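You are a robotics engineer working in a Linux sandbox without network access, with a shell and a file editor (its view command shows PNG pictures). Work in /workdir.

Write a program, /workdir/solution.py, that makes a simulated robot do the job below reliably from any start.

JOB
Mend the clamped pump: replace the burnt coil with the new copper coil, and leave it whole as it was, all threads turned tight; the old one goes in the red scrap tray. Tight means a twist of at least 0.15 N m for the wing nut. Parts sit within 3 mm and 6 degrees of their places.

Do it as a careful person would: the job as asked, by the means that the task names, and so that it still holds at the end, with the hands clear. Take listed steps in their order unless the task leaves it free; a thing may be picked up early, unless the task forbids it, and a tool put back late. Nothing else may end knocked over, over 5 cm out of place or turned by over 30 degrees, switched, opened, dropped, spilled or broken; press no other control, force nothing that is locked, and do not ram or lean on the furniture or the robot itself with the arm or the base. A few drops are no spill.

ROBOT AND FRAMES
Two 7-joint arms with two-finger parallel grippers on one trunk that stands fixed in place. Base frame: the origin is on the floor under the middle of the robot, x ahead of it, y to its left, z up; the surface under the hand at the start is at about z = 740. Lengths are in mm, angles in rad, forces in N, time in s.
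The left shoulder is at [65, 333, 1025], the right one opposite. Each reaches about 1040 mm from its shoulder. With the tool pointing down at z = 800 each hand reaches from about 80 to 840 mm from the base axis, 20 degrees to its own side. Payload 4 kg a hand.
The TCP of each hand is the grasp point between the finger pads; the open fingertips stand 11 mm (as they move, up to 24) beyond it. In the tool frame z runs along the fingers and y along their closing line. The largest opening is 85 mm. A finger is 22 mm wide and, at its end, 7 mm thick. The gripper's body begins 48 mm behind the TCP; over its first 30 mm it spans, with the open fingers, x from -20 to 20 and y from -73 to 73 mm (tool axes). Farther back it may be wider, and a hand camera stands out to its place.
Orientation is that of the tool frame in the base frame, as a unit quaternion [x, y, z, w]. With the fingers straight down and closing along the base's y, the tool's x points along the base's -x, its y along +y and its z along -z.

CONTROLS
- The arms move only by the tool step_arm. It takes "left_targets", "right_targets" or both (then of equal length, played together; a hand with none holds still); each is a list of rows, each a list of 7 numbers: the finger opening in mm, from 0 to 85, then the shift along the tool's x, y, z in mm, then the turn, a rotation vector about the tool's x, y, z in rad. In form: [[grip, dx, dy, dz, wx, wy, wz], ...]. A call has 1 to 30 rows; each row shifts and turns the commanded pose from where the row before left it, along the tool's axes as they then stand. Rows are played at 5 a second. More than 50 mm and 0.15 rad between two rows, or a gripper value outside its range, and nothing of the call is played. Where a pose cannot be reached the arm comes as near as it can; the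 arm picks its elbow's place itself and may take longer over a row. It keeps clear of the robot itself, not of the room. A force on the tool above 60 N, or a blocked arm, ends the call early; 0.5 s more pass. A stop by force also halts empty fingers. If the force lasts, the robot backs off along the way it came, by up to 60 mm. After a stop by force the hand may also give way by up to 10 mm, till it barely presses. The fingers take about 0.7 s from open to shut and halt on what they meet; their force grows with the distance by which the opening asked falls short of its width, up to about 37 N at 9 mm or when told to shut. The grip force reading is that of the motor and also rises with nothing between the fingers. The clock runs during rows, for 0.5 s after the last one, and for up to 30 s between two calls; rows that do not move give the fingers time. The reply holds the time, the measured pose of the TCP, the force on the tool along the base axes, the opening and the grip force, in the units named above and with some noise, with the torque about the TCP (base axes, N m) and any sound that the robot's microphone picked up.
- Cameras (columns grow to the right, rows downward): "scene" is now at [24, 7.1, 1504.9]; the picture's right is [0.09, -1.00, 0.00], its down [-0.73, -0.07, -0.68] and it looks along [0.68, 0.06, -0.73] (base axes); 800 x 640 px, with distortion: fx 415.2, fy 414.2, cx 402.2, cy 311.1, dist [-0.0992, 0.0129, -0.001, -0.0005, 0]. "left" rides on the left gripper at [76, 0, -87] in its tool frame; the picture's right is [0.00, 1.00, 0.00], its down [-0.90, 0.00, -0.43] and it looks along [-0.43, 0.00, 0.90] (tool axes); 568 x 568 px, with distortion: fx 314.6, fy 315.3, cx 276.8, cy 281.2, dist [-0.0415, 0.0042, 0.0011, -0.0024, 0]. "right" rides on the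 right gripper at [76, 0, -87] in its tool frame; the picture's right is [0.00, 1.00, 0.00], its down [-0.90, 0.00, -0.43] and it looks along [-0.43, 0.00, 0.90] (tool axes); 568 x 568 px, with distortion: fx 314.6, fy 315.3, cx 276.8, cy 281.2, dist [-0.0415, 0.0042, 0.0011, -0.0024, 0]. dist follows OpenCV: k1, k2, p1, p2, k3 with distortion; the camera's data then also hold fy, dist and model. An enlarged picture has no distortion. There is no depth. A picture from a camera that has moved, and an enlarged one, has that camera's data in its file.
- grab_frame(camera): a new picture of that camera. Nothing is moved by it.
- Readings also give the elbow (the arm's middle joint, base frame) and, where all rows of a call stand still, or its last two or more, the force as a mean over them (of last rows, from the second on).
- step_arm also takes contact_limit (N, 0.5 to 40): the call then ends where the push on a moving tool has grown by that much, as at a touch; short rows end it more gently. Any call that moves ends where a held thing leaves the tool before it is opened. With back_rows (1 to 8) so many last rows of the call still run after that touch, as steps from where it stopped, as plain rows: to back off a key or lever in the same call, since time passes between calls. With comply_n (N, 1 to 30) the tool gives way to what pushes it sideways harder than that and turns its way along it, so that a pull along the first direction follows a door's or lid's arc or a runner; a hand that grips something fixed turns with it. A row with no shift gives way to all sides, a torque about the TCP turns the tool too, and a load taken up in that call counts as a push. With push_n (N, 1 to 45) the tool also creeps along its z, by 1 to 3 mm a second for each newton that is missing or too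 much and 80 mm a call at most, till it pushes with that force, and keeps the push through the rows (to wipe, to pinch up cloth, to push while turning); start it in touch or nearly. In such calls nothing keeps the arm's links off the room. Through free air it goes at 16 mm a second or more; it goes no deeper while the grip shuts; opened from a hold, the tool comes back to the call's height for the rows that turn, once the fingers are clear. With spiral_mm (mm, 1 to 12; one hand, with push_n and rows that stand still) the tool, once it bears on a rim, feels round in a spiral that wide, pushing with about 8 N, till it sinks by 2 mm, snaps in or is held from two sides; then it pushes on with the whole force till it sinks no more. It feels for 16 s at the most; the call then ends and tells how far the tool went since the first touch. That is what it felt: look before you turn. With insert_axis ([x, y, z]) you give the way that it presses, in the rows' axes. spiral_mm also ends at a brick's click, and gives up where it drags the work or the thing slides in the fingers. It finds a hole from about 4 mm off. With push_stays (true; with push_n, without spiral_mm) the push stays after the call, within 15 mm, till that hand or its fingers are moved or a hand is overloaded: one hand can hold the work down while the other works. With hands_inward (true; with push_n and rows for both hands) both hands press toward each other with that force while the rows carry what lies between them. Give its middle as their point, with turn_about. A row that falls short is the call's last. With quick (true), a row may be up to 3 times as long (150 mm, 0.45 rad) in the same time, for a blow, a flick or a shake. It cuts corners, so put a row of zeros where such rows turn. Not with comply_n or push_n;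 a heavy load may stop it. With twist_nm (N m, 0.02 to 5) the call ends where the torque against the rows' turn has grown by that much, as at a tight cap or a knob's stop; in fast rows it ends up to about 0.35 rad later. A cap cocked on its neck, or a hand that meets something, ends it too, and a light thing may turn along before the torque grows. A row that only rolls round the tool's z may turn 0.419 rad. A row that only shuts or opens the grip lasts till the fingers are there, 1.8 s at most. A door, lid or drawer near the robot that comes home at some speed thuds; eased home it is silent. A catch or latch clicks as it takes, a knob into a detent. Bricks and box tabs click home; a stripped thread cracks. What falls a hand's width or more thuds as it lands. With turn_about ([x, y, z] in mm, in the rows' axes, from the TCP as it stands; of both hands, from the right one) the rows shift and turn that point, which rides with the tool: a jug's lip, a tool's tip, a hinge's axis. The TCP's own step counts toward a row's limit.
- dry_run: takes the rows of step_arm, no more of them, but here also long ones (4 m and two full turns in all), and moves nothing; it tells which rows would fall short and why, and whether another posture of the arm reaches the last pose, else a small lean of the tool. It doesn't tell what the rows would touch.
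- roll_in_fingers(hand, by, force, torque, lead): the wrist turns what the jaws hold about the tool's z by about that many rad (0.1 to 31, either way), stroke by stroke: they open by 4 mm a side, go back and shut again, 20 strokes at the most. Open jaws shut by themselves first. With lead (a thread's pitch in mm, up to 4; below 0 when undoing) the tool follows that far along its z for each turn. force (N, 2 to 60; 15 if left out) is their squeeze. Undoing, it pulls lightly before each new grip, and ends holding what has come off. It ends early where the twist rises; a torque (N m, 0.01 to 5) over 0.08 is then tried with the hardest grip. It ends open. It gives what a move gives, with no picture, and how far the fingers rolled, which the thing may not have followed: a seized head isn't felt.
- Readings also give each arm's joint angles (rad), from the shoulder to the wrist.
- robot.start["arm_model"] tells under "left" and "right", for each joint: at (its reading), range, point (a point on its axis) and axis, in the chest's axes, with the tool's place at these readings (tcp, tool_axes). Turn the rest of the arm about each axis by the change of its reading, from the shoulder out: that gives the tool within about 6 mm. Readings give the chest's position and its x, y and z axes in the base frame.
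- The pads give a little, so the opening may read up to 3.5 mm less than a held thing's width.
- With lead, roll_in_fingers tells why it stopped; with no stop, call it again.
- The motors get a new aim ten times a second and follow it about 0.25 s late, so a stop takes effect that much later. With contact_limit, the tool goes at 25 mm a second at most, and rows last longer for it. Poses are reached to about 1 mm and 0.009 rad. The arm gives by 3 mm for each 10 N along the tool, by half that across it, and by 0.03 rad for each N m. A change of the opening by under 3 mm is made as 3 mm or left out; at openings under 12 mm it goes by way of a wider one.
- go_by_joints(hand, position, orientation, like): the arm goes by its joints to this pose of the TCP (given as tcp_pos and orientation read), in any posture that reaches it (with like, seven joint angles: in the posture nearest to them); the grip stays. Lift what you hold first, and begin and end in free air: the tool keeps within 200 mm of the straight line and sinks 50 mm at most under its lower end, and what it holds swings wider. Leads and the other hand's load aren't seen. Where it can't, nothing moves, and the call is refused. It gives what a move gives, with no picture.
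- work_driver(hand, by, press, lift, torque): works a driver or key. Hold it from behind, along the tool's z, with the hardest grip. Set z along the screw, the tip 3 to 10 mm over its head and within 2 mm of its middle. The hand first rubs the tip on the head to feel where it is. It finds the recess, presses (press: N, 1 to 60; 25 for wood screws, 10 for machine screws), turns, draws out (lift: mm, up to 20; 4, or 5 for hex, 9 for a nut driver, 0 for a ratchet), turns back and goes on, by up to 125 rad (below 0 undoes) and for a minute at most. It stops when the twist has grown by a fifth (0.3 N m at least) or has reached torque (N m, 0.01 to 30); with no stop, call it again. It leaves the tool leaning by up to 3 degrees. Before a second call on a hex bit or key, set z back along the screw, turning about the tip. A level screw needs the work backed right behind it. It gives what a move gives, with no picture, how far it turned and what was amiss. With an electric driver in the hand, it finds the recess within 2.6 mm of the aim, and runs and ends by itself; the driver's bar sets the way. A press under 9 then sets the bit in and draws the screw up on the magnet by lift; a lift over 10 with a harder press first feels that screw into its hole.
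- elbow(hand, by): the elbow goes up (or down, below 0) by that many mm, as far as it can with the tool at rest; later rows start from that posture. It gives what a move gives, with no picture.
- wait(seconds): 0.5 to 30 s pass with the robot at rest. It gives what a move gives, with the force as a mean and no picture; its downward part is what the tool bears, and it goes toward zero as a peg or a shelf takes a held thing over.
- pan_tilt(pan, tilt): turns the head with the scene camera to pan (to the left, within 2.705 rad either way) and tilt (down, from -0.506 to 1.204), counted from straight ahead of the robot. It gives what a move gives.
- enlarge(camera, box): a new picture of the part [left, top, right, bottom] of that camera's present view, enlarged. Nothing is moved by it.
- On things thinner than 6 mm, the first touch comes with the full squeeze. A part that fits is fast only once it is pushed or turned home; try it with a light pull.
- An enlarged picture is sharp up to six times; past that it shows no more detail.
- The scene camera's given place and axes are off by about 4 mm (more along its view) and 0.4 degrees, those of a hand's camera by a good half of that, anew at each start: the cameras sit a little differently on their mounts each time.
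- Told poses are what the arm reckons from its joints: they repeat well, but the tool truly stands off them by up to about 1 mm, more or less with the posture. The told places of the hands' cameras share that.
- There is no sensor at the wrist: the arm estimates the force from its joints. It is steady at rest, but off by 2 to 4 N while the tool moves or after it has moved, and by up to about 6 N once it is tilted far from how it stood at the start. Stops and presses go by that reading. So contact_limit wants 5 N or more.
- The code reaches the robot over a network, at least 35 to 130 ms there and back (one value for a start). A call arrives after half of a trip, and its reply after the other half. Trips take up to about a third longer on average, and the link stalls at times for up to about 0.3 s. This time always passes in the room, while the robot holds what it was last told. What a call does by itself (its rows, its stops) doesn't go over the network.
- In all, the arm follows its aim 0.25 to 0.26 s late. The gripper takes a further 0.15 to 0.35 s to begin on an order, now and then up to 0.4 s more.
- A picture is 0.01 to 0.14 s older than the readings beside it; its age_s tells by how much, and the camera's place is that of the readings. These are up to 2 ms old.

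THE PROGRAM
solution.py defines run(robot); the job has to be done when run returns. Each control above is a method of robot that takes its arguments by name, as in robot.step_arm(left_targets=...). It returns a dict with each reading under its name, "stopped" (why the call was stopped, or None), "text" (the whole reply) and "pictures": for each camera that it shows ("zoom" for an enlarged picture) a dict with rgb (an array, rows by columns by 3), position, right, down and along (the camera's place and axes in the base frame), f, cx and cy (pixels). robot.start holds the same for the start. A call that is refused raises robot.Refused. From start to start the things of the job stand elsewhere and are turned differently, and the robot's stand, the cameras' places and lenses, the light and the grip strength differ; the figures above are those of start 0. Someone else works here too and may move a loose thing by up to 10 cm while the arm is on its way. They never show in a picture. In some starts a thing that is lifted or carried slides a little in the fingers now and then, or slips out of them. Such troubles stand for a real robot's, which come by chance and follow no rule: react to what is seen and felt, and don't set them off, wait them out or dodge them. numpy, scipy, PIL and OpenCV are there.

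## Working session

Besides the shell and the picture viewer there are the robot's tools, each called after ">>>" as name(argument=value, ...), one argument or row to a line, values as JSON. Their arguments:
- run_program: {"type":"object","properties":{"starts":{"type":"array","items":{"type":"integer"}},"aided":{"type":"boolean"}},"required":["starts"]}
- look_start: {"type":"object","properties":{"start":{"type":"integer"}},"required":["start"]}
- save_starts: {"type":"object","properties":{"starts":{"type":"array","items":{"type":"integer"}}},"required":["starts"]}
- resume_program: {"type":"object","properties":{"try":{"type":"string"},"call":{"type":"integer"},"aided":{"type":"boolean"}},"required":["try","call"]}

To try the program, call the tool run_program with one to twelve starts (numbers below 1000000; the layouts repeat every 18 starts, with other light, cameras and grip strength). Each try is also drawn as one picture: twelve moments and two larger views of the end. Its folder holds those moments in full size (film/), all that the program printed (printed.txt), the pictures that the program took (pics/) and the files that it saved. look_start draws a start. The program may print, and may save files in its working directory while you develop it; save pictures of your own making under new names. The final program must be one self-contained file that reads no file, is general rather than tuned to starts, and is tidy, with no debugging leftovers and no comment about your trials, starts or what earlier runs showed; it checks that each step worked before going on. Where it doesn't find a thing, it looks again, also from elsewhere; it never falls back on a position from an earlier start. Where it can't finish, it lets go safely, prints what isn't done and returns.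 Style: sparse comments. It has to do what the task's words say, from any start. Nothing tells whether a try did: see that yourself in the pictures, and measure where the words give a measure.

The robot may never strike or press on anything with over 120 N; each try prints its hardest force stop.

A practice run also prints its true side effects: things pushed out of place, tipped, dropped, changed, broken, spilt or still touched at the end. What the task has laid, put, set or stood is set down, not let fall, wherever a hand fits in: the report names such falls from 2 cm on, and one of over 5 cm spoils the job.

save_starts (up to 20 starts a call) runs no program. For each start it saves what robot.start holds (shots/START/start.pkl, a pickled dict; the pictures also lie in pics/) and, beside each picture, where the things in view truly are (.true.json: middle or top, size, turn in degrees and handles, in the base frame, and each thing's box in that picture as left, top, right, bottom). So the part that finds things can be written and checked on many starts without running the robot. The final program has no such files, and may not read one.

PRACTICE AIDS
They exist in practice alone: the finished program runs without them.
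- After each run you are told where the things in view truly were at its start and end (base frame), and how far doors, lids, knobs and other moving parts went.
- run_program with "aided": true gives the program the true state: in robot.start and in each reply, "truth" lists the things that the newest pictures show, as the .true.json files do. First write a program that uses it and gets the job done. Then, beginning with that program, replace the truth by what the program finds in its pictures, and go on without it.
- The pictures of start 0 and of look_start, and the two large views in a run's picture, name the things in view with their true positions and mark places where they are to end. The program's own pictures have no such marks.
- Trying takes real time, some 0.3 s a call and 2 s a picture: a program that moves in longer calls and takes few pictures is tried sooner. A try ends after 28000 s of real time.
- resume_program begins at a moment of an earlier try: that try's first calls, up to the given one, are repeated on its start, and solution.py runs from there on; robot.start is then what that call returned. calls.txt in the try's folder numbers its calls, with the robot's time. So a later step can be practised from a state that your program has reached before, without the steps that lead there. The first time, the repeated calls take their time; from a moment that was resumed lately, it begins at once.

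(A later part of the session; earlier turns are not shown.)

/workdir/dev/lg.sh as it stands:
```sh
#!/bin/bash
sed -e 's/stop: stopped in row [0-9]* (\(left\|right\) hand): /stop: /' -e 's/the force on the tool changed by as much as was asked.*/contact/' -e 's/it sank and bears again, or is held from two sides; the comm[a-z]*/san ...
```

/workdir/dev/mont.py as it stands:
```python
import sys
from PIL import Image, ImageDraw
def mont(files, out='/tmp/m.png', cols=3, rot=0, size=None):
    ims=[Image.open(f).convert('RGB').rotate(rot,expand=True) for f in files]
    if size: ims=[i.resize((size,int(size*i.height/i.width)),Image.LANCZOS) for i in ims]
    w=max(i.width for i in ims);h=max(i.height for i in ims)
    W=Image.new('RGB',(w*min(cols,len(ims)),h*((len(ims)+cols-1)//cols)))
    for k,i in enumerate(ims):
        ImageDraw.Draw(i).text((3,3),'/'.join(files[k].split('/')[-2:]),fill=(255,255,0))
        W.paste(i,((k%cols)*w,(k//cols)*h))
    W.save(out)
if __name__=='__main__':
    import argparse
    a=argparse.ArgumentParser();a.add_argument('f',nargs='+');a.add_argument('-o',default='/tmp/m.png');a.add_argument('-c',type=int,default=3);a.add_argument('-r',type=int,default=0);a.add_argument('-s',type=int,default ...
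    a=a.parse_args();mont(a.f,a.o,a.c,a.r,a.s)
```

>>> run_program(
  starts=[9,5,0,16],
  aided=true,
)

```text
start 9: the program ran to its end; ended at 827 s after 509 calls; force stops 0; side effects: none; picture: runs/013_start9/film.png
truly, at the start (base frame, mm): copper coil middle [668.0, 121.0, 783.0], turned -90.0 degrees; new copper coil middle [493.0, 77.0, 759.0], turned -71.0 degrees; terminal bridge middle [668.0, 100.0, 807.0], turned -90.0 degrees; rotor housing middle [668.0, 100.0, 833.0], turned -90.0 degrees; seal ring middle [668.0, 100.0, 848.0], turned -90.0 degrees; volute cover middle [654.0, 100.0, 875.0], turned -90.0 degrees; wing nut middle [668.0, 153.0, 867.0], turned -90.0 degrees; wing nut middle [668.0, 47.0, 867.0], turned -90.0 degrees; burnt coil middle [668.0, 79.0, 783.0], turned -90.0 degrees; red scrap tray top [728.0, -120.0, 744.0], turned -90.0 degrees; thumb nut middle [576.0, 473.0, 759.0], turned -90.0 degrees; rotor middle [688.0, 410.0, 824.0], turned -90.0 degrees; thumb nut middle [576.0, 523.0, 759.0], turned -90.0 degrees; spinner cap middle [631.0, 515.0, 763.0], turned -90.0 degrees; link plug middle [688.0, 465.0, 766.0], turned -90.0 degrees
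truly, at the end (base frame, mm): copper coil middle [668.0, 121.0, 783.0], turned -90.0 degrees; new copper coil middle [668.0, 79.0, 783.0], turned 90.0 degrees; terminal bridge middle [668.0, 101.0, 807.0], turned -90.0 degrees; rotor housing middle [675.0, 100.0, 833.0], turned -98.0 degrees; pump impeller middle [676.0, 100.0, 840.0], turned -101.0 degrees; seal ring middle [676.0, 100.0, 848.0], turned -86.0 degrees; volute cover middle [421.0, -56.0, 763.0], turned -84.0 degrees; wing nut middle [498.0, 231.0, 749.0], turned 135.0 degrees; wing nut middle [560.0, -73.0, 749.0], turned -90.0 degrees; burnt coil middle [728.0, -119.0, 763.0], turned -90.0 degrees; red scrap tray top [728.0, -120.0, 744.0], turned -90.0 degrees; thumb nut middle [576.0, 523.0, 759.0], turned -90.0 degrees; thumb nut middle [576.0, 473.0, 759.0], turned -90.0 degrees; thumb nut middle [576.0, 573.0, 759.0], turned -90.0 degrees

 468  759.7       match HOUSING 0.06 (tint 0.89) [ 750.5 -610.8  739.9] y-97.9 l0.0 cpu 0.9
 475  782.4       match HOUSING 0.24 (tint 0.84) [663.   89.  739.9] y155.7 l0.0 cpu 0.9
 476  782.4       match HOUSING 0.23 (tint 0.43) [745.6 122.5 739.9] y-93.9 l0.0 cpu 0.8
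 477  782.4       match HOUSING 0.11 (tint 0.23) [696.9 444.2 739.9] y-157.8 l0.0 cpu 0.7
 478  782.4       match HOUSING 0.10 (tint 0.94) [914.5 377.2 739.9] y133.3 l0.0 cpu 0.6
 479  782.4       match HOUSING 0.06 (tint 0.18) [587.  555.7 739.9] y163.4 l0.0 cpu 0.8
 480  782.4       match HOUSING 0.07 (tint 0.91) [193.9  61.2 739.9] y-92.3 l0.0 cpu 0.8
 481  782.4       match HOUSING 0.11 (tint 0.97) [102.6 298.2 739.9] y159.9 l0.0 cpu 0.8
 482  782.4       match HOUSING 0.04 (tint 0.30) [434.9 601.1 739.9] y46.5 l0.0 cpu 0.8
 485  793.5       match HOUSING 0.11 (tint 0.32) [755.8 446.  739.9] y1.1 l0.0 cpu 0.9
 486  793.5       match HOUSING 0.36 (tint 0.77) [327.5 552.6 739.9] y-115.1 l0.0 cpu 0.7
 487  793.5       match HOUSING 0.10 (tint 0.36) [757.7 609.9 739.9] y-2.4 l0.0 cpu 0.9
 488  793.5       match HOUSING 0.09 (tint 0.25) [863.9 616.1 739.9] y32.8 l0.0 cpu 0.8
 489  793.5       match HOUSING 0.05 (tint 0.50) [235.6 430.3 739.9] y140.9 l0.0 cpu 0.8
 490  793.5       match HOUSING 0.17 (tint 0.97) [674.5 773.9 739.9] y38.9 l0.0 cpu 0.8
 491  793.5       match HOUSING 0.15 (tint 0.64) [237.  743.9 739.9] y29.3 l0.0 cpu 0.8
 498  812.7       match HOUSING 0.12 (tint 0.30) [ 701.5 -170.3  739.9] y-11.3 l0.0 cpu 0.8
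 499  812.7       match HOUSING 0.32 (tint 0.57) [443.6 -62.7 739.9] y-168.7 l0.0 cpu 0.8
 500  812.7       match HOUSING 0.01 (tint 0.82) [ 446.7 -403.3  739.9] y74.5 l0.0 cpu 0.8
 501  812.7       match HOUSING 0.01 (tint 0.87) [ 833.2 -497.1  739.9] y66.5 l0.0 cpu 0.9
 502  812.7       match HOUSING 0.05 (tint 0.78) [ 614.4 -434.   739.9] y23.1 l0.0 cpu 0.8
 503  812.7       match HOUSING 0.07 (tint 0.59) [ 312.8 -410.9  739.9] y99.6 l0.0 cpu 0.8
 504  812.7       match HOUSING 0.10 (tint 0.65) [ 236.  -392.9  739.9] y154.1 l0.0 cpu 0.8
 505  812.7       match HOUSING 0.05 (tint 0.85) [ 663.9 -605.8  739.9] y-11.0 l0.0 cpu 0.8
 506  812.7       match HOUSING 0.06 (tint 0.97) [ 953.8 -697.4  739.9] y90.4 l0.0 cpu 0.7
 507  812.7       match HOUSING 0.04 (tint 0.85) [ 380.1 -667.8  739.9] y139.8 l0.0 cpu 0.8
Stopped: the rotor housing is nowhere to be seen. Not done: fit the rotor housing; fit the cover; fit the first wing nut; fit the second wing nut.
 509  827.4  END

start 5: the program ran to its end; ended at 1155 s after 709 calls; force stops 0; side effects: none; picture: runs/013_start5/film.png
truly, at the start (base frame, mm): copper coil middle [618.0, -29.0, 783.0], turned -90.0 degrees; new copper coil middle [515.0, 75.0, 759.0], turned 54.0 degrees; terminal bridge middle [618.0, -50.0, 807.0], turned -90.0 degrees; rotor housing middle [618.0, -50.0, 833.0], turned -90.0 degrees; seal ring middle [618.0, -50.0, 848.0], turned -90.0 degrees; volute cover middle [604.0, -50.0, 875.0], turned -90.0 degrees; wing nut middle [618.0, 3.0, 867.0], turned -90.0 degrees; wing nut middle [618.0, -103.0, 867.0], turned -90.0 degrees; burnt coil middle [618.0, -71.0, 783.0], turned -90.0 degrees; red scrap tray top [498.0, -80.0, 744.0], turned -104.0 degrees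; rotor middle [638.0, 260.0, 824.0], turned -90.0 degrees; thumb nut middle [526.0, 323.0, 759.0], turned -90.0 degrees; thumb nut middle [526.0, 373.0, 759.0], turned -90.0 degrees; red scrap tray middle [498.0, -80.0, 757.0], turned -104.0 degrees; link plug middle [638.0, 315.0, 766.0], turned -90.0 degrees; spinner cap middle [581.0, 365.0, 763.0], turned -90.0 degrees
truly, at the end (base frame, mm): copper coil middle [618.0, -29.0, 783.0], turned -90.0 degrees; new copper coil middle [618.0, -71.0, 783.0], turned 90.0 degrees; terminal bridge middle [619.0, -49.0, 807.0], turned -90.0 degrees; rotor housing middle [618.0, -50.0, 833.0], turned -90.0 degrees; seal ring middle [618.0, -50.0, 848.0], turned -90.0 degrees; volute cover middle [605.0, -50.0, 875.0], turned -90.0 degrees; wing nut middle [618.0, 3.0, 867.0], turned 155.0 degrees; wing nut middle [618.0, -103.0, 867.0], turned 145.0 degrees; burnt coil middle [499.0, -79.0, 763.0], turned 136.0 degrees; red scrap tray top [498.0, -80.0, 744.0], turned -104.0 degrees; thumb nut middle [526.0, 473.0, 759.0], turned -90.0 degrees; thumb nut middle [526.0, 423.0, 759.0], turned -90.0 degrees; thumb nut middle [526.0, 373.0, 759.0], turned -90.0 degrees
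94.1] TRUE [618.0, 3.0] foot 859.0 y202.0 t0
 681 1106.1    turn_nut right 0.35 0.07 -> 0.75 w 3.2 Mz -0.13 [617.3   3.5 894.1] TRUE [618.0, 3.0] foot 859.0 y182.0 t0
 682 1107.6    turn_nut right 0.35 0.07 -> 0.70 w 3.2 Mz -0.14 [617.3   3.8 894. ] TRUE [618.0, 3.0] foot 859.0 y163.0 t0
 683 1109.2    turn_nut right 0.35 0.07 -> 0.64 w 3.2 Mz -0.21 [617.4   3.9 893.9] TRUE [618.0, 3.0] foot 859.0 y142.0 t0
 684 1110.8    turn_nut right 0.35 0.07 -> 0.59 w 3.2 Mz -0.07 [617.4   4.  893.8] TRUE [618.0, 3.0] foot 858.0 y123.0 t0
 685 1111.9    turn_nut right 0.16346036527306596 0.07 -> 0.56 w 3.2 Mz -0.06 [617.6   4.  893.8] TRUE [618.0, 3.0] foot 858.0 y113.0 t0
 689 1119.6    shut_on right second wing nut -> 3.2 [618.1   2.6 894.2] j [ 0.3  1.1 -0.8  0.8  0.7  1.5  1.1] TRUE [618.0, 3.0] foot 858.0 y112.0 t0
 690 1121.2    turn_nut right 0.35 0.07 -> 0.50 w 3.2 Mz -0.03 [617.9   2.6 894.1] TRUE [618.0, 3.0] foot 858.0 y92.0 t0
 691 1122.8    turn_nut right 0.35 0.07 -> 0.45 w 3.2 Mz 0.05 [617.7   2.7 894.1] TRUE [618.0, 3.0] foot 858.0 y72.0 t0
 692 1124.3    turn_nut right 0.35 0.07 -> 0.39 w 3.2 Mz -0.07 [617.2   2.9 894.1] TRUE [618.0, 3.0] foot 858.0 y52.0 t0
 693 1125.9    turn_nut right 0.35 0.07 -> 0.34 w 3.2 Mz -0.01 [617.1   3.1 894.1] TRUE [618.0, 3.0] foot 858.0 y32.0 t0
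 694 1127.5    turn_nut right 0.35 0.07 -> 0.28 w 3.2 Mz -0.10 [617.    3.4 894. ] TRUE [618.0, 3.0] foot 858.0 y12.0 t0
 695 1129.0    turn_nut right 0.35 0.07 -> 0.23 w 3.2 Mz -0.20 [617.2   3.6 894. ] TRUE [618.0, 3.0] foot 858.0 y-8.0 t0
 696 1130.6    turn_nut right 0.35 0.07 -> 0.17 w 3.2 Mz 0.04 [617.3   3.8 894. ] TRUE [618.0, 3.0] foot 858.0 y-28.0 t0
 697 1132.2    turn_nut right 0.35 0.07 -> 0.11 w 3.2 Mz -0.08 [617.5   4.1 893.9] TRUE [618.0, 3.0] foot 858.0 y-48.0 t0
 698 1133.8    turn_nut right 0.3351469597273272 0.07 -> 0.06 w 3.2 Mz 0.03 [617.7   4.1 893.9] TRUE [618.0, 3.0] foot 858.0 y-66.0 t0
 702 1141.6    shut_on right second wing nut -> 3.2 [618.4   2.8 894.7] j [ 0.2  1.1 -1.1  0.8  0.9  1.5  1.1] TRUE [618.0, 3.0] foot 858.0 y-66.0 t0
 703 1143.5    turn_nut right 0.35 0.07 -> 0.01 w 3.6 Mz 0.36 [618.2   2.7 894.7] TRUE [618.0, 3.0] foot 858.0 y-85.0 t0
 704 1145.1    turn_nut right 0.35 0.07 -> -0.05 w 4.4 Mz 0.64 [618.1   2.8 894.7] TRUE [618.0, 3.0] foot 858.0 y258.0 t0
 705 1146.7    turn_nut right 0.35 0.07 -> -0.10 w 7.2 Mz 0.81 [618.2   3.  894.8] TRUE [618.0, 3.0] foot 858.0 y245.0 t0
 707 1149.8    let_go right seat -> Mz -0.12
 709 1155.3  END

start 0: the program ran to its end; ended at 1054 s after 639 calls; force stops 0; side effects: none; picture: runs/013_start0/film.png
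truly, at the start (base frame, mm): copper coil middle [668.0, 221.0, 783.0], turned -90.0 degrees; new copper coil middle [595.0, -68.0, 759.0], turned -94.0 degrees; terminal bridge middle [668.0, 200.0, 807.0], turned -90.0 degrees; rotor housing middle [668.0, 200.0, 833.0], turned -90.0 degrees; seal ring middle [668.0, 200.0, 848.0], turned -90.0 degrees; volute cover middle [654.0, 200.0, 875.0], turned -90.0 degrees; wing nut middle [668.0, 253.0, 867.0], turned -90.0 degrees; wing nut middle [668.0, 147.0, 867.0], turned -90.0 degrees; burnt coil middle [668.0, 179.0, 783.0], turned -90.0 degrees; red scrap tray top [728.0, -20.0, 744.0], turned -90.0 degrees
truly, at the end (base frame, mm): copper coil middle [668.0, 221.0, 783.0], turned -90.0 degrees; new copper coil middle [668.0, 179.0, 783.0], turned -90.0 degrees; terminal bridge middle [669.0, 200.0, 807.0], turned -90.0 degrees; rotor housing middle [668.0, 199.0, 833.0], turned -90.0 degrees; seal ring middle [668.0, 199.0, 848.0], turned -90.0 degrees; volute cover middle [655.0, 199.0, 875.0], turned -90.0 degrees; wing nut middle [668.0, 253.0, 867.0], turned -63.0 degrees; wing nut middle [668.0, 147.0, 867.0], turned -72.0 degrees; burnt coil middle [729.0, -21.0, 763.0], turned -30.0 degrees; red scrap tray top [728.0, -20.0, 744.0], turned -90.0 degrees; thumb nut middle [576.0, 573.0, 759.0], turned -90.0 degrees
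53.0] foot 859.0 y-15.0 t0
 610 1004.8    turn_nut left 0.35 0.07 -> 0.75 w 3.2 Mz -0.09 [667.7 252.6 893.9] TRUE [668.0, 253.0] foot 859.0 y-35.0 t0
 611 1006.4    turn_nut left 0.35 0.07 -> 0.70 w 3.2 Mz 0.01 [667.7 252.6 893.8] TRUE [668.0, 253.0] foot 859.0 y-55.0 t0
 612 1007.9    turn_nut left 0.35 0.07 -> 0.64 w 3.2 Mz 0.00 [667.6 252.4 893.7] TRUE [668.0, 253.0] foot 859.0 y-75.0 t0
 613 1009.5    turn_nut left 0.35 0.07 -> 0.58 w 3.2 Mz -0.12 [667.5 252.4 893.6] TRUE [668.0, 253.0] foot 858.0 y265.0 t0
 614 1010.7    turn_nut left 0.16361762355015608 0.07 -> 0.56 w 3.2 Mz -0.04 [667.4 252.4 893.6] TRUE [668.0, 253.0] foot 858.0 y256.0 t0
 619 1018.9    shut_on left second wing nut -> 3.2 [668.1 253.4 893.4] j [ 0.5  1.   1.   1.1 -0.8  1.4 -1. ] TRUE [668.0, 253.0] foot 858.0 y255.0 t0
 620 1020.4    turn_nut left 0.35 0.07 -> 0.50 w 3.2 Mz -0.05 [668.1 253.3 893.3] TRUE [668.0, 253.0] foot 858.0 y235.0 t0
 621 1022.0    turn_nut left 0.35 0.07 -> 0.45 w 3.2 Mz -0.05 [668.1 253.2 893.2] TRUE [668.0, 253.0] foot 858.0 y215.0 t0
 622 1023.6    turn_nut left 0.35 0.07 -> 0.39 w 3.2 Mz -0.07 [668.  253.1 893.1] TRUE [668.0, 253.0] foot 858.0 y195.0 t0
 623 1025.2    turn_nut left 0.35 0.07 -> 0.34 w 3.2 Mz -0.02 [668.  253.  893.1] TRUE [668.0, 253.0] foot 858.0 y175.0 t0
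 624 1026.7    turn_nut left 0.35 0.07 -> 0.28 w 3.2 Mz -0.08 [667.9 252.9 893. ] TRUE [668.0, 253.0] foot 858.0 y155.0 t0
 625 1028.3    turn_nut left 0.35 0.07 -> 0.22 w 3.2 Mz -0.12 [667.9 252.9 893. ] TRUE [668.0, 253.0] foot 858.0 y135.0 t0
 626 1029.9    turn_nut left 0.35 0.07 -> 0.17 w 3.2 Mz -0.06 [667.9 252.8 892.8] TRUE [668.0, 253.0] foot 858.0 y115.0 t0
 627 1031.4    turn_nut left 0.35 0.07 -> 0.11 w 3.2 Mz 0.03 [667.9 252.8 892.8] TRUE [668.0, 253.0] foot 858.0 y95.0 t0
 628 1033.0    turn_nut left 0.34840907765418166 0.07 -> 0.06 w 3.2 Mz 0.13 [667.8 252.7 892.8] TRUE [668.0, 253.0] foot 858.0 y76.0 t0
 632 1040.6    shut_on left second wing nut -> 3.2 [668.1 253.6 892.8] j [ 0.5  1.   1.1  1.1 -0.9  1.5 -1. ] TRUE [668.0, 253.0] foot 858.0 y75.0 t0
 633 1043.0    turn_nut left 0.35 0.07 -> 0.00 w 3.6 Mz 0.47 [668.1 253.6 892.8] TRUE [668.0, 253.0] foot 858.0 y57.0 t0
 634 1044.6    turn_nut left 0.35 0.07 -> -0.05 w 4.8 Mz 0.72 [668.2 253.4 892.8] TRUE [668.0, 253.0] foot 858.0 y40.0 t0
 635 1046.1    turn_nut left 0.35 0.07 -> -0.10 w 7.6 Mz 0.95 [668.3 253.4 892.8] TRUE [668.0, 253.0] foot 858.0 y27.0 t0
 637 1049.0    let_go left seat -> Mz -0.12
 639 1054.4  END

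start 16: the program ran to its end; ended at 1086 s after 663 calls; force stops 0; side effects: none; picture: runs/013_start16/film.png
truly, at the start (base frame, mm): copper coil middle [718.0, 271.0, 783.0], turned -90.0 degrees; new copper coil middle [755.0, 398.0, 759.0], turned -29.0 degrees; terminal bridge middle [718.0, 250.0, 807.0], turned -90.0 degrees; rotor housing middle [718.0, 250.0, 833.0], turned -90.0 degrees; seal ring middle [718.0, 250.0, 848.0], turned -90.0 degrees; volute cover middle [704.0, 250.0, 875.0], turned -90.0 degrees; wing nut middle [718.0, 303.0, 867.0], turned -90.0 degrees; wing nut middle [718.0, 197.0, 867.0], turned -90.0 degrees; burnt coil middle [718.0, 229.0, 783.0], turned -90.0 degrees; red scrap tray top [726.0, 51.0, 744.0], turned -19.0 degrees
truly, at the end (base frame, mm): copper coil middle [718.0, 271.0, 783.0], turned -90.0 degrees; new copper coil middle [718.0, 228.0, 783.0], turned 90.0 degrees; terminal bridge middle [718.0, 250.0, 807.0], turned -90.0 degrees; rotor housing middle [718.0, 249.0, 833.0], turned -90.0 degrees; seal ring middle [718.0, 249.0, 848.0], turned -90.0 degrees; volute cover middle [705.0, 250.0, 875.0], turned -90.0 degrees; wing nut middle [718.0, 303.0, 867.0], turned -58.0 degrees; wing nut middle [718.0, 197.0, 867.0], turned -67.0 degrees; burnt coil middle [727.0, 51.0, 763.0], turned -79.0 degrees; red scrap tray top [726.0, 51.0, 744.0], turned -19.0 degrees
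.7 896.2] TRUE [718.0, 303.0] foot 859.0 y-10.0 t0
 630 1031.7    turn_nut left 0.35 0.07 -> 0.75 w 3.2 Mz 0.12 [717.9 302.6 896.1] TRUE [718.0, 303.0] foot 859.0 y-30.0 t0
 631 1033.3    turn_nut left 0.35 0.07 -> 0.70 w 3.2 Mz 0.11 [717.8 302.6 896.1] TRUE [718.0, 303.0] foot 859.0 y-50.0 t0
 632 1034.9    turn_nut left 0.35 0.07 -> 0.64 w 3.2 Mz 0.08 [717.8 302.6 896. ] TRUE [718.0, 303.0] foot 859.0 y-70.0 t0
 633 1036.5    turn_nut left 0.35 0.07 -> 0.58 w 3.2 Mz -0.01 [717.7 302.6 896. ] TRUE [718.0, 303.0] foot 858.0 y270.0 t0
 634 1037.7    turn_nut left 0.16027910379636318 0.07 -> 0.56 w 3.2 Mz 0.03 [717.7 302.6 896. ] TRUE [718.0, 303.0] foot 858.0 y261.0 t0
 639 1046.2    shut_on left second wing nut -> 3.2 [717.8 302.  896.2] j [ 0.3  1.1  0.9  0.8 -0.8  1.5 -1.1] TRUE [718.0, 303.0] foot 858.0 y261.0 t0
 640 1047.8    turn_nut left 0.35 0.07 -> 0.50 w 3.2 Mz 0.13 [717.7 302.1 896.2] TRUE [718.0, 303.0] foot 858.0 y241.0 t0
 641 1049.4    turn_nut left 0.35 0.07 -> 0.45 w 3.2 Mz 0.19 [717.5 302.1 896.1] TRUE [718.0, 303.0] foot 858.0 y221.0 t0
 642 1051.0    turn_nut left 0.35 0.07 -> 0.39 w 3.2 Mz 0.20 [717.4 302.3 896.1] TRUE [718.0, 303.0] foot 858.0 y201.0 t0
 643 1052.6    turn_nut left 0.35 0.07 -> 0.34 w 3.2 Mz 0.09 [717.4 302.4 896. ] TRUE [718.0, 303.0] foot 858.0 y181.0 t0
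 644 1054.2    turn_nut left 0.35 0.07 -> 0.28 w 3.2 Mz 0.23 [717.4 302.6 896. ] TRUE [718.0, 303.0] foot 858.0 y161.0 t0
 645 1055.8    turn_nut left 0.35 0.07 -> 0.22 w 3.2 Mz 0.23 [717.5 302.8 895.9] TRUE [718.0, 303.0] foot 858.0 y141.0 t0
 646 1057.7    turn_nut left 0.35 0.07 -> 0.17 w 3.2 Mz 0.18 [717.7 302.9 895.9] TRUE [718.0, 303.0] foot 858.0 y121.0 t0
 647 1059.3    turn_nut left 0.35 0.07 -> 0.11 w 3.2 Mz 0.25 [717.7 303.  895.8] TRUE [718.0, 303.0] foot 858.0 y101.0 t0
 648 1060.9    turn_nut left 0.35 0.07 -> 0.06 w 3.2 Mz 0.31 [717.9 302.9 895.8] TRUE [718.0, 303.0] foot 858.0 y81.0 t0
 656 1072.0    shut_on left second wing nut -> 3.2 [717.5 301.3 895.4] j [ 0.3  1.1  0.9  0.8 -0.8  1.5 -1.1] TRUE [718.0, 303.0] foot 858.0 y81.0 t0
 657 1074.4    turn_nut left 0.35 0.07 -> 0.00 w 3.6 Mz 0.51 [717.2 301.5 895.4] TRUE [718.0, 303.0] foot 858.0 y62.0 t0
 658 1076.0    turn_nut left 0.35 0.07 -> -0.05 w 4.4 Mz 0.73 [717.  301.7 895.5] TRUE [718.0, 303.0] foot 858.0 y45.0 t0
 659 1078.0    turn_nut left 0.35 0.07 -> -0.10 w 7.2 Mz 0.99 [717.  302.1 895.5] TRUE [718.0, 303.0] foot 858.0 y33.0 t0
 661 1080.7    let_go left seat -> Mz 0.09
 663 1086.4  END
```

```bash
cd /workdir; sed -i 's#runs/$1\*/#runs/$1*$2/#' dev/lg.sh; for s in 9 5 0 16; do echo == $s; ./dev/lg.sh 013 start$s | grep -n 'SLIDE\|Trying\|search\|feel_in\|False\b.*y[-0-9]\|left the tool\|thud' | cut -c1-170 | head -20; done; ./dev/lg.sh 013 start9 | grep -A32 'deliver rotor housing seat'
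```

```text
== 9
173: 311 528.2 TRUE SLIDE burnt coil [-0.3 0.2 3.1] tilt 1 foot 744.0
191: 331 569.1 feel_in left -> gap 0.3 off [-0.2 -0.3] TRUE [668.0, 79.0] foot 764.0 y180.0 t0
226: 380 646.1 feel_in left -> gap 24.5 off [ 5.2 -0. ] TRUE [673.0, 101.0] foot 828.0 y-5.0 t8
228: 381 657.2 feel_in left -> gap -0.4 off [7.8 0.7] TRUE [675.0, 100.0] foot 813.0 y-8.0 t0
232: 385 660.1 look left rotor housing -> False [667.3 100. 812.7] y-0.2 l0.0 TRUE [675.0, 100.0] foot 809.0 y-8.0 t6
233: 385 660.1 search rotor housing
== 5
180: 351 571.8 feel_in right -> gap -2.6 off [-0.8 -3.3] TRUE [618.0, -71.0] foot 764.0 y180.0 t1
245: 443 701.3 feel_in right -> gap 0.0 off [-2.4 1.5] TRUE [618.0, -103.0] foot 864.0 y-61.0 t0
316: 565 908.9 feel_in right -> gap 2.0 off [-0.6 0.1] TRUE [618.0, 3.0] foot 864.0 y128.0 t0
317:Trying again: the second wing nut did not take on its thread.
331: 584 939.4 stop: the held thing left the tool; the commanded pose is now the 
332: 584 939.4 TRUE SLIDE second wing nut [ 0.9 0.1 141.1] tilt 0 foot 740.0
333:Trying again: the second wing nut slipped out of the fingers.
334: 584 939.4 search second wing nut
347: 610 977.7 feel_in right -> gap 0.9 off [-1.3 1.1] TRUE [618.0, 3.0] foot 864.0 y-52.0 t0
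== 0
239: 411 663.2 feel_in left -> gap -0.1 off [0. 0.7] TRUE [668.0, 147.0] foot 864.0 y81.0 t0
310: 535 878.9 feel_in left -> gap -0.3 off [-0. 1.7] TRUE [668.0, 253.0] foot 864.0 y90.0 t0
== 16
 360 608.9 deliver rotor housing seat
 360 608.9 plan rotor housing -> 1 ('left', 'w', 56, 'tool', ([-0., 0., -1.]), ([-0.1, 1. , 0. ]))
 360 608.9 take left rotor housing
 364 617.0 match HOUSING 0.80 (tint 0.89) [385.8 179.5 739.7] y6.4 l0.0
 364 617.0 look left rotor housing -> True [385.8 179.5 739.7] y6.4 l0.0 TRUE [386.0, 179.0] foot 740.0 y6.0 t0
 368 624.0 shut_on left rotor housing -> 56.0 [385.1 178.9 778.4] j [ 0.7 0.6 0.4 2.1 -0.5 0.5 -1.6] TRUE [385.0, 179.0] foot 740.0 y7.0 t0
 369 625.4 insert left
 372 630.5 match HOUSING 0.43 (tint 0.76) [666.2 100.7 894.7] y-0.1 l0.1
 372 630.5 match HOUSING 0.43 (tint 0.76) [666.2 100.7 894.7] y-0.1 l0.1
 372 630.5 look_at_load left -> True slid [ 0.2 -0.5 1.1] [-0.2 -0. -0. ] [666.2 100.7 894.7] y-0.1 l0.1 TRUE [667.0, 101.0] foot 895.0 y-6.0 t0
 373 630.5 refit_pump left -> [667. 100.3 739.7] y-0.3 l0.0
 379 638.8 stop: contact
 379 638.8 lower left 6 -> gap 31.9 off [ 0.5 -0.2] TRUE [668.0, 100.0] foot 845.0 y-6.0 t1
 380 646.1 stop: sank [': [4.4, -0.5, -7.6]']
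 380 646.1 feel_in left -> gap 24.5 off [ 5.2 -0. ] TRUE [673.0, 101.0] foot 828.0 y-5.0 t8
 381 657.2 stop: sank [': [2.4, 0.8, -24.6]']
 381 657.2 feel_in left -> gap -0.4 off [7.8 0.7] TRUE [675.0, 100.0] foot 813.0 y-8.0 t0
 383 660.1 let_go left seat -> Mz -0.20
 384 660.1 refit_pump left rotor housing -> [667.3 100. 739.7] y-0.2 l0.0
 385 660.1 match HOUSING 0.14 (tint 0.88) [668.3 99.4 812.5] y-0.5 l0.2
 385 660.1 look left rotor housing -> False [667.3 100. 812.7] y-0.2 l0.0 TRUE [675.0, 100.0] foot 809.0 y-8.0 t6
 385 660.1 search rotor housing
 388 663.9 match HOUSING 0.14 (tint 0.77) [661.8 79.8 739.7] y149.7 l0.0
 389 663.9 match HOUSING 0.21 (tint 0.89) [664.5 108.7 739.7] y151.2 l0.0
 390 663.9 match HOUSING 0.09 (tint 0.21) [ 729.3 -111.5 739.7] y-99.1 l0.0
 391 663.9 match HOUSING 0.13 (tint 0.41) [881.8 202.2 739.7] y-138.7 l0.0
 392 663.9 match HOUSING 0.23 (tint 0.49) [453.5 -43.6 739.6] y6.0 l0.0
 393 663.9 match HOUSING 0.09 (tint 0.49) [ 718.1 -132.3 739.7] y147.5 l0.0
 394 663.9 match HOUSING 0.08 (tint 0.16) [695.8 401.8 739.7] y35.3 l0.0
 395 663.9 match HOUSING 0.08 (tint 0.94) [182.5 183.9 739.7] y135.2 l0.0
 396 663.9 match HOUSING 0.08 (tint 0.66) [502.6 552. 739.6] y-7.4 l0.0
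 397 663.9 match HOUSING 0.08 (tint 0.95) [ 231.7 -133.7 739.7] y142.9 l0.0
 400 675.2 match HOUSING 0.16 (tint 0.73) [659.7 142.6 739.7] y51.9 l0.0
```

```bash
cd /workdir; ./dev/lg.sh 013 start9 | grep -A44 'deliver cover bench' | grep -v 'refit\|plan\|take'; python3 dev/mont.py runs/013_start9/v0372.jpg  -c 1 -s 568 -o /tmp/m.png
```

```text
 209 380.8 deliver cover bench
 214 385.8 match COVER 0.75 (tint 0.93) [666.6 100.5 851.5] y-0.2 l0.2
 214 385.8 look left cover -> True [666.6 100.5 851.5] y-0.2 l0.2 TRUE [654.0, 100.0] foot 852.0 y0.0 t0
 217 392.1 shut_on left cover -> 28.0 [666.7 101.1 900.8] j [ 0.5 0.9 0.3 0.8 -0.2 1.4 1.3] TRUE [653.0, 100.0] foot 851.0 y0.0 t1
 218 393.6 set_down left bench
 222 399.1 match COVER 0.41 (tint 0.70) [435.1 -52.6 772. ] y-0.6 l0.4
 222 399.1 match COVER 0.41 (tint 0.70) [435.1 -52.6 772. ] y-0.6 l0.4
 222 399.1 look_at_load left -> True slid [-0.3 0.6 6.8] [ 0.4 -0.1 0.5] [435.1 -52.6 772. ] y-0.6 l0.4 TRUE [421.0, -55.0] foot 772.0 y6.0 t1
 224 403.7 stop: contact
 224 403.7 lower left 5 -> gap -0.1 off [-0.7 -0.7] TRUE [421.0, -56.0] foot 740.0 y6.0 t0
 226 406.4 let_go left bench -> Mz -0.08
 227 406.4 match COVER 0.75 (tint 0.89) [434.3 -53.7 739.6] y6.2 l0.0
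 227 406.4 look left cover -> True [434.3 -53.7 739.6] y6.2 l0.0 TRUE [421.0, -56.0] foot 740.0 y6.0 t0
 227 406.4 deliver rotor housing bench
 232 411.1 match HOUSING 0.79 (tint 0.92) [667. 100.6 812.5] y0.0 l0.1
 232 411.1 look left rotor housing -> True [667. 100.6 812.5] y0.0 l0.1 TRUE [668.0, 100.0] foot 813.0 y0.0 t0
 238 419.6 shut_on left rotor housing -> 56.0 [667.4 100.9 850.1] j [ 0.4 1. 0.2 0.9 -0.2 1.3 1.3] TRUE [667.0, 100.0] foot 813.0 y0.0 t1
 239 422.7 set_down left bench
 243 428.3 match HOUSING 0.42 (tint 0.70) [385.6 179.9 779.4] y0.1 l0.3
 243 428.3 match HOUSING 0.42 (tint 0.70) [385.6 179.9 779.4] y0.1 l0.3
 243 428.3 look_at_load left -> True slid [ 0.2 0.6 -0.1] [-0. 0. -0.1] [385.6 179.9 779.4] y0.1 l0.3 TRUE [386.0, 179.0] foot 780.0 y6.0 t0
 245 433.1 stop: contact
 245 433.1 lower left 5 -> gap -0.3 off [ 0.5 -0.2] TRUE [386.0, 179.0] foot 740.0 y6.0 t0
 247 435.9 let_go left bench -> Mz -0.10
 248 435.9 match HOUSING 0.74 (tint 0.88) [385.4 179.6 739.6] y6.3 l0.0
 248 435.9 look left rotor housing -> True [385.4 179.6 739.6] y6.3 l0.0 TRUE [386.0, 179.0] foot 740.0 y6.0 t0
 248 435.9 deliver terminal bridge bench
 253 440.9 match BRIDGE 0.86 (tint 0.98) [667. 100.5 802. ] y-0.2 l0.2
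 253 440.9 look left terminal bridge -> True [667. 100.5 802. ] y-0.2 l0.2 TRUE [668.0, 100.0] foot 802.0 y0.0 t0
 256 447.1 shut_on left terminal bridge -> 33.9 [667.2 101.1 826.7] j [ 0.4 1. 0.2 0.9 -0.2 1.2 1.3] TRUE [667.0, 100.0] foot 802.0 y0.0 t0
 257 450.7 set_down left bench
 261 455.4 match BRIDGE 0.81 (tint 0.86) [608.8 288.7 778.2] y-0.2 l0.6
 261 455.4 look_at_load left -> True slid [0.2 0.8 0.3] [-0.1 -0.3 0. ] [608.8 288.7 778.2] y-0.2 l0.6 TRUE [610.0, 288.0] foot 778.0 y0.0 t1
 263 459.4 stop: contact
 263 459.4 lower left 5 -> gap 0.1 off [ 0.4 -0.6] TRUE [612.0, 286.0] foot 740.0 y0.0 t0
 265 462.4 let_go left bench -> Mz -0.04
```

View /tmp/m.png

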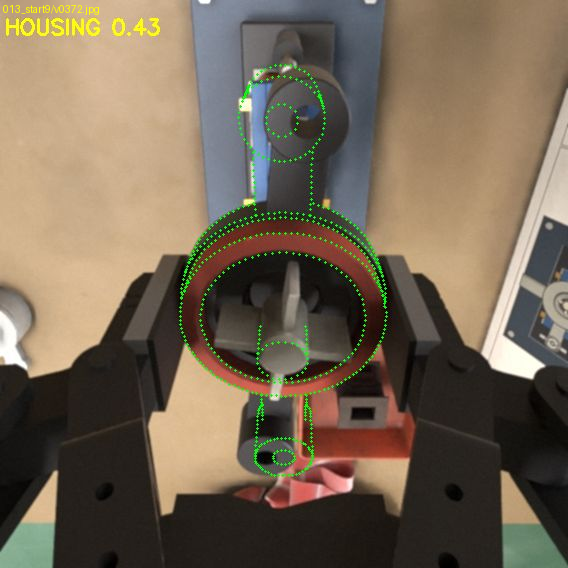

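```bash
cd /workdir; ./dev/lg.sh 013 start5 | sed -n '/deliver new coil seat/,$p' | grep -v 'refit\|plan\|turn_nut right 0.35\|turn_nut right 1.57\|stop: contact' | cut -c1-170 | head -60;  ./dev/lg.sh 013 start5 | sed -n '308,320p'; for s in 9 5 0 16; do ./dev/lg.sh 013 start$s | grep -B1 look_at_load | grep match | awk '{printf "%s %s; ", $4,$5}'; echo; done
```

```text
 330 536.7 deliver new coil seat
 330 536.7 take right new coil
 334 542.1 match COIL 0.88 (tint 0.81) [515.7 74.9 739.9] y144.4 l0.0
 334 542.1 look right new coil -> True [515.7 74.9 739.9] y144.4 l0.0 TRUE [515.0, 75.0] foot 740.0 y144.0 t0
 339 549.4 shut_on right new coil -> 38.0 [515.3 74.3 776.2] j [ 0.7 1. -0.1 1.2 0.1 1. 0.1] TRUE [516.0, 74.0] foot 740.0 y144.0 t0
 340 550.7 insert right
 343 554.7 match COIL 0.72 (tint 0.75) [618.5 -72.9 893.7] y179.4 l2.3
 343 554.7 look_at_load right -> True slid [-2.3 0.4 2.1] [ 0.7 -2.2 0.3] [618.5 -72.9 893.7] y179.4 l2.3 TRUE [619.0, -70.0] foot 896.0 y180.0 t0
 350 562.7 lower right 6 -> gap 63.9 off [0.5 0.6] TRUE [618.0, -68.0] foot 830.0 y180.0 t2
 351 571.8 stop: it sank and bears again, or is held from two sides; the com [': [-0.6, -3.1, -66.1]']
 351 571.8 feel_in right -> gap -2.6 off [-0.8 -3.3] TRUE [618.0, -71.0] foot 764.0 y180.0 t1
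 353 574.6 let_go right seat -> Mz -0.09
 355 574.6 match COIL 0.86 (tint 0.86) [618.5 -71.1 764. ] y-0.1 l0.1
 355 574.6 look right new coil -> True [618.5 -71.1 764. ] y-0.1 l0.1 TRUE [618.0, -71.0] foot 764.0 y180.0 t0
 355 574.6 deliver terminal bridge seat
 355 574.6 take right terminal bridge
 359 579.0 match BRIDGE 0.90 (tint 0.83) [ 458. -358.6 739.9] y0.2 l0.0
 359 579.0 look right terminal bridge -> True [ 458. -358.6 739.9] y0.2 l0.0 TRUE [457.0, -359.0] foot 740.0 y0.0 t0
 362 585.3 shut_on right terminal bridge -> 34.0 [ 458.6 -359.1 764.8] j [-0.2 0.7 -0.2 2. 0.3 0.5 1.3] TRUE [458.0, -359.0] foot 740.0 y-1.0 t0
 363 586.6 insert right
 366 591.9 match BRIDGE 0.81 (tint 0.87) [618. -49.9 895.7] y-0.3 l1.2
 366 591.9 look_at_load right -> True slid [0.3 0.5 1.3] [-0. -1.1 0.3] [618. -49.9 895.7] y-0.3 l1.2 TRUE [617.0, -49.0] foot 897.0 y0.0 t0
 373 602.4 lower right 6 -> gap -0.3 off [ 0.1 -0.2] TRUE [619.0, -49.0] foot 802.0 y0.0 t1
 375 605.1 let_go right seat -> Mz -0.10
 377 605.1 match BRIDGE 0.82 (tint 0.94) [619.3 -49. 802.1] y0.1 l0.0
 377 605.1 look right terminal bridge -> True [619.3 -49. 802.1] y0.1 l0.0 TRUE [619.0, -49.0] foot 802.0 y0.0 t0
 377 605.1 deliver rotor housing seat
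 377 605.1 take right rotor housing
 381 609.9 match HOUSING 0.82 (tint 0.87) [ 318.3 -140. 739.9] y0.1 l0.0
 381 609.9 look right rotor housing -> True [ 318.3 -140. 739.9] y0.1 l0.0 TRUE [318.0, -141.0] foot 740.0 y0.0 t0
 387 618.4 shut_on right rotor housing -> 56.0 [ 318.3 -140.1 778.1] j [ 0.4 0.6 -0.3 2.3 0.4 0.4 0.6] TRUE [318.0, -141.0] foot 740.0 y0.0 t0
 388 619.9 insert right
 391 625.0 match HOUSING 0.73 (tint 0.94) [617.8 -49.1 895.7] y0.5 l0.3
 391 625.0 look_at_load right -> True slid [-0.4 0.2 0.9] [-0.1 -0.2 -0.3] [617.8 -49.1 895.7] y0.5 l0.3 TRUE [617.0, -49.0] foot 896.0 y1.0 t0
 398 635.0 lower right 6 -> gap -0.7 off [ 0. -0.6] TRUE [618.0, -50.0] foot 813.0 y0.0 t0
 400 637.7 let_go right seat -> Mz -0.12
 402 637.7 match HOUSING 0.84 (tint 0.90) [618.9 -48.8 812.8] y0.4 l0.1
 402 637.7 look right rotor housing -> True [618.9 -48.8 812.8] y0.4 l0.1 TRUE [618.0, -50.0] foot 813.0 y0.0 t0
 402 637.7 deliver cover seat
 402 637.7 take right cover
 406 643.0 match COVER 0.80 (tint 0.89) [364.2 83.2 740. ] y0.1 l0.0
 406 643.0 look right cover -> True [364.2 83.2 740. ] y0.1 l0.0 TRUE [350.0, 83.0] foot 740.0 y0.0 t0
 412 651.1 shut_on right cover -> 28.0 [364.4 82.3 790. ] j [ 0.9 0.8 0. 1.6 -0. 0.8 -0.9] TRUE [350.0, 82.0] foot 740.0 y0.0 t0
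 413 652.4 insert right
 416 657.3 match COVER 0.68 (tint 0.94) [619. -49.2 895.2] y-0.0 l0.3
 416 657.3 look_at_load right -> True slid [-0.1 0.5 0.2] [0. 0.2 0.3] [619. -49.2 895.2] y-0.0 l0.3 TRUE [605.0, -49.0] foot 895.0 y0.0 t0
 422 664.4 lower right 6 -> gap 0.3 off [ 0.4 -0.4] TRUE [605.0, -50.0] foot 852.0 y0.0 t0
 424 667.2 let_go right seat -> Mz -0.22
 426 667.2 match COVER 0.73 (tint 0.93) [619.3 -50.1 851.9] y0.1 l0.2
 426 667.2 look right cover -> True [619.3 -50.1 851.9] y0.1 l0.2 TRUE [605.0, -50.0] foot 852.0 y0.0 t0
 426 667.2 deliver first wing nut seat
 426 667.2 take right first wing nut
 430 672.1 match NUT 0.88 (tint 0.72) [ 523.9 -277.8 739.9] y-45.4 l0.0
 430 672.1 look right first wing nut -> True [ 523.9 -277.8 739.9] y-45.4 l0.0 TRUE [523.0, -278.0] foot 740.0 y135.0 t0
 433 677.6 shut_on right first wing nut -> 3.2 [ 523.9 -277.9 775.8] j [ 0.2 0.7 0.2 1.8 -0.2 0.6 -0.7] TRUE [523.0, -278.0] foot 740.0 y135.0 t0
 434 679.0 start_thread right
 437 686.6 look_at_load right -> True slid [0. 0. 0.] [0. 0. 0.] [ 618.7 -102.6 896.4] y119.3 l0.1 TRUE [619.0, -104.0] foot 896.0 y-61.0 t1
 442 691.8 lower right 5 -> gap 4.1 off [-0.1 0.2] TRUE [620.0, -104.0] foot 868.0 y-61.0 t1
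 443 701.3 stop: it sank and bears again, or is held from two sides; the com [': [-3.1, 1.3, -4.1]']
 443 701.3 feel_in right -> gap 0.0 off [-2.4 1.5] TRUE [618.0, -103.0] foot 864.0 y-61.0 t0
 550 881.1 look right second wing nut -> True [ 449.8 -257.2 740. ] y-45.4 l0.0 TRUE [449.0, -258.0] foot 740.0 y135.0 t0
 553 886.7 shut_on right second wing nut -> 3.2 [ 449.5 -257.5 776.3] j [ 0. 0.7 -0.2 2. 0.3 0.5 1.9] TRUE [449.0, -258.0] foot 740.0 y135.0 t1
 554 888.1 start_thread right
 557 894.3 look_at_load right -> True slid [0. 0. 0.] [0. 0. 0.] [618.8 3.2 897.7] y-52.0 l0.3 TRUE [619.0, 3.0] foot 896.0 y128.0 t0
 558 894.3 refit_pump right -> [619.1 -49.8 739.9] y0.1 l0.0
 564 901.1 stop: contact
 564 901.1 lower right 5 -> gap 2.2 off [-0.9 -0. ] TRUE [618.0, 3.0] foot 864.0 y128.0 t0
 565 908.9 stop: it sank and bears again, or is held from two sides; the com [': [-0.3, -0.3, -0.1]']
 565 908.9 feel_in right -> gap 2.0 off [-0.6 0.1] TRUE [618.0, 3.0] foot 864.0 y128.0 t0
Trying again: the second wing nut did not take on its thread.
 566 910.1 set_down right bench
 569 916.2 look_at_load right -> True slid [0. 0. 0.] [0. 0. 0.] [ 522.9 -278.5 779.2] y-44.9 l0.1 TRUE [522.0, -279.0] foot 778.0 y135.0 t1
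 571 919.7 stop: contact
COVER 0.41; HOUSING 0.42; BRIDGE 0.81; BURNT_COIL 0.82; BURNT_COIL 0.78; COIL 0.83; BRIDGE 0.78; HOUSING 0.43; 
COVER 0.72; HOUSING 0.73; BRIDGE 0.83; BURNT_COIL 0.76; COIL 0.72; BRIDGE 0.81; HOUSING 0.73; COVER 0.68; 
COVER 0.70; HOUSING 0.74; BRIDGE 0.82; BURNT_COIL 0.89; COIL 0.63; BRIDGE 0.81; HOUSING 0.68; COVER 0.62; 
COVER 0.68; HOUSING 0.69; BRIDGE 0.77; BURNT_COIL 0.88; COIL 0.85; BRIDGE 0.78; HOUSING 0.66; COVER 0.69; 
```

```bash
cd /workdir; a=$(./dev/lg.sh 013 start0 | grep 'match COIL 0.63' | awk '{printf "%04d",$1}'); ./dev/lg.sh 013 start0 | grep -A6 'match COIL 0.63'; python3 dev/mont.py runs/013_start5/v0343.jpg runs/013_start0/v$a.jpg -c 2 -s 568 -o /tmp/m.png; ls runs/013_start5/pics | sed -n 1,5p;  ls runs/013_start5/pics | wc -l
```

```text
 311 517.8 match COIL 0.63 (tint 0.30) [667.5 177.1 895.5] y0.3 l0.7
 311 517.8 look_at_load left -> True slid [-0.7 0.5 0.5] [ 0.1 -0.5 0.1] [667.5 177.1 895.5] y0.3 l0.7 TRUE [667.0, 178.0] foot 897.0 y0.0 t0
 312 517.8 refit_pump left -> [667.9 199.5 739.4] y0.3 l0.0
 319 532.2 lower left 6 -> gap -0.7 off [0.9 0.2] TRUE [668.0, 179.0] foot 764.0 y0.0 t0
 321 536.2 let_go left seat -> Mz 0.02
 322 536.2 refit_pump left new coil -> [668.2 199.9 739.4] y0.3 l0.0
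 323 536.2 match COIL 0.55 (tint 0.24) [668.8 178.9 763.4] y0.1 l0.1
000_left.json
000_left.png
000_right.json
000_right.png
000_scene.json
146
```

View /tmp/m.png

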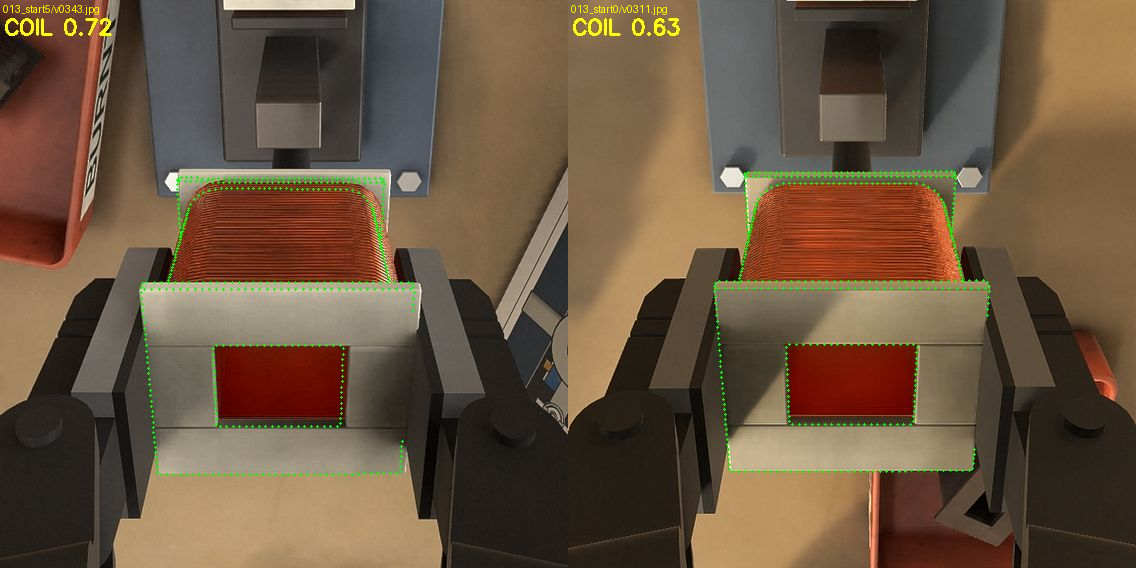

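>>> save_starts(
  starts=[18,19,20,21,22,23,24,25,26,27,28,29,30,31,32,33,34,35,36,37],
)

```text
shots/18: start.pkl, pics/000_scene.true.json, pics/000_right.true.json, pics/000_left.true.json
shots/19: start.pkl, pics/000_scene.true.json, pics/000_right.true.json, pics/000_left.true.json
shots/20: start.pkl, pics/000_scene.true.json, pics/000_right.true.json, pics/000_left.true.json
shots/21: start.pkl, pics/000_scene.true.json, pics/000_right.true.json, pics/000_left.true.json
shots/22: start.pkl, pics/000_scene.true.json, pics/000_right.true.json, pics/000_left.true.json
shots/23: start.pkl, pics/000_scene.true.json, pics/000_right.true.json, pics/000_left.true.json
shots/24: start.pkl, pics/000_scene.true.json, pics/000_right.true.json, pics/000_left.true.json
shots/25: start.pkl, pics/000_scene.true.json, pics/000_right.true.json, pics/000_left.true.json
shots/26: start.pkl, pics/000_scene.true.json, pics/000_right.true.json, pics/000_left.true.json
shots/27: start.pkl, pics/000_scene.true.json, pics/000_right.true.json, pics/000_left.true.json
shots/28: start.pkl, pics/000_scene.true.json, pics/000_right.true.json, pics/000_left.true.json
shots/29: start.pkl, pics/000_scene.true.json, pics/000_right.true.json, pics/000_left.true.json
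shots/30: start.pkl, pics/000_scene.true.json, pics/000_right.true.json, pics/000_left.true.json
shots/31: start.pkl, pics/000_scene.true.json, pics/000_right.true.json, pics/000_left.true.json
shots/32: start.pkl, pics/000_scene.true.json, pics/000_right.true.json, pics/000_left.true.json
shots/33: start.pkl, pics/000_scene.true.json, pics/000_right.true.json, pics/000_left.true.json
shots/34: start.pkl, pics/000_scene.true.json, pics/000_right.true.json, pics/000_left.true.json
shots/35: start.pkl, pics/000_scene.true.json, pics/000_right.true.json, pics/000_left.true.json
shots/36: start.pkl, pics/000_scene.true.json, pics/000_right.true.json, pics/000_left.true.json
shots/37: start.pkl, pics/000_scene.true.json, pics/000_right.true.json, pics/000_left.true.json
```

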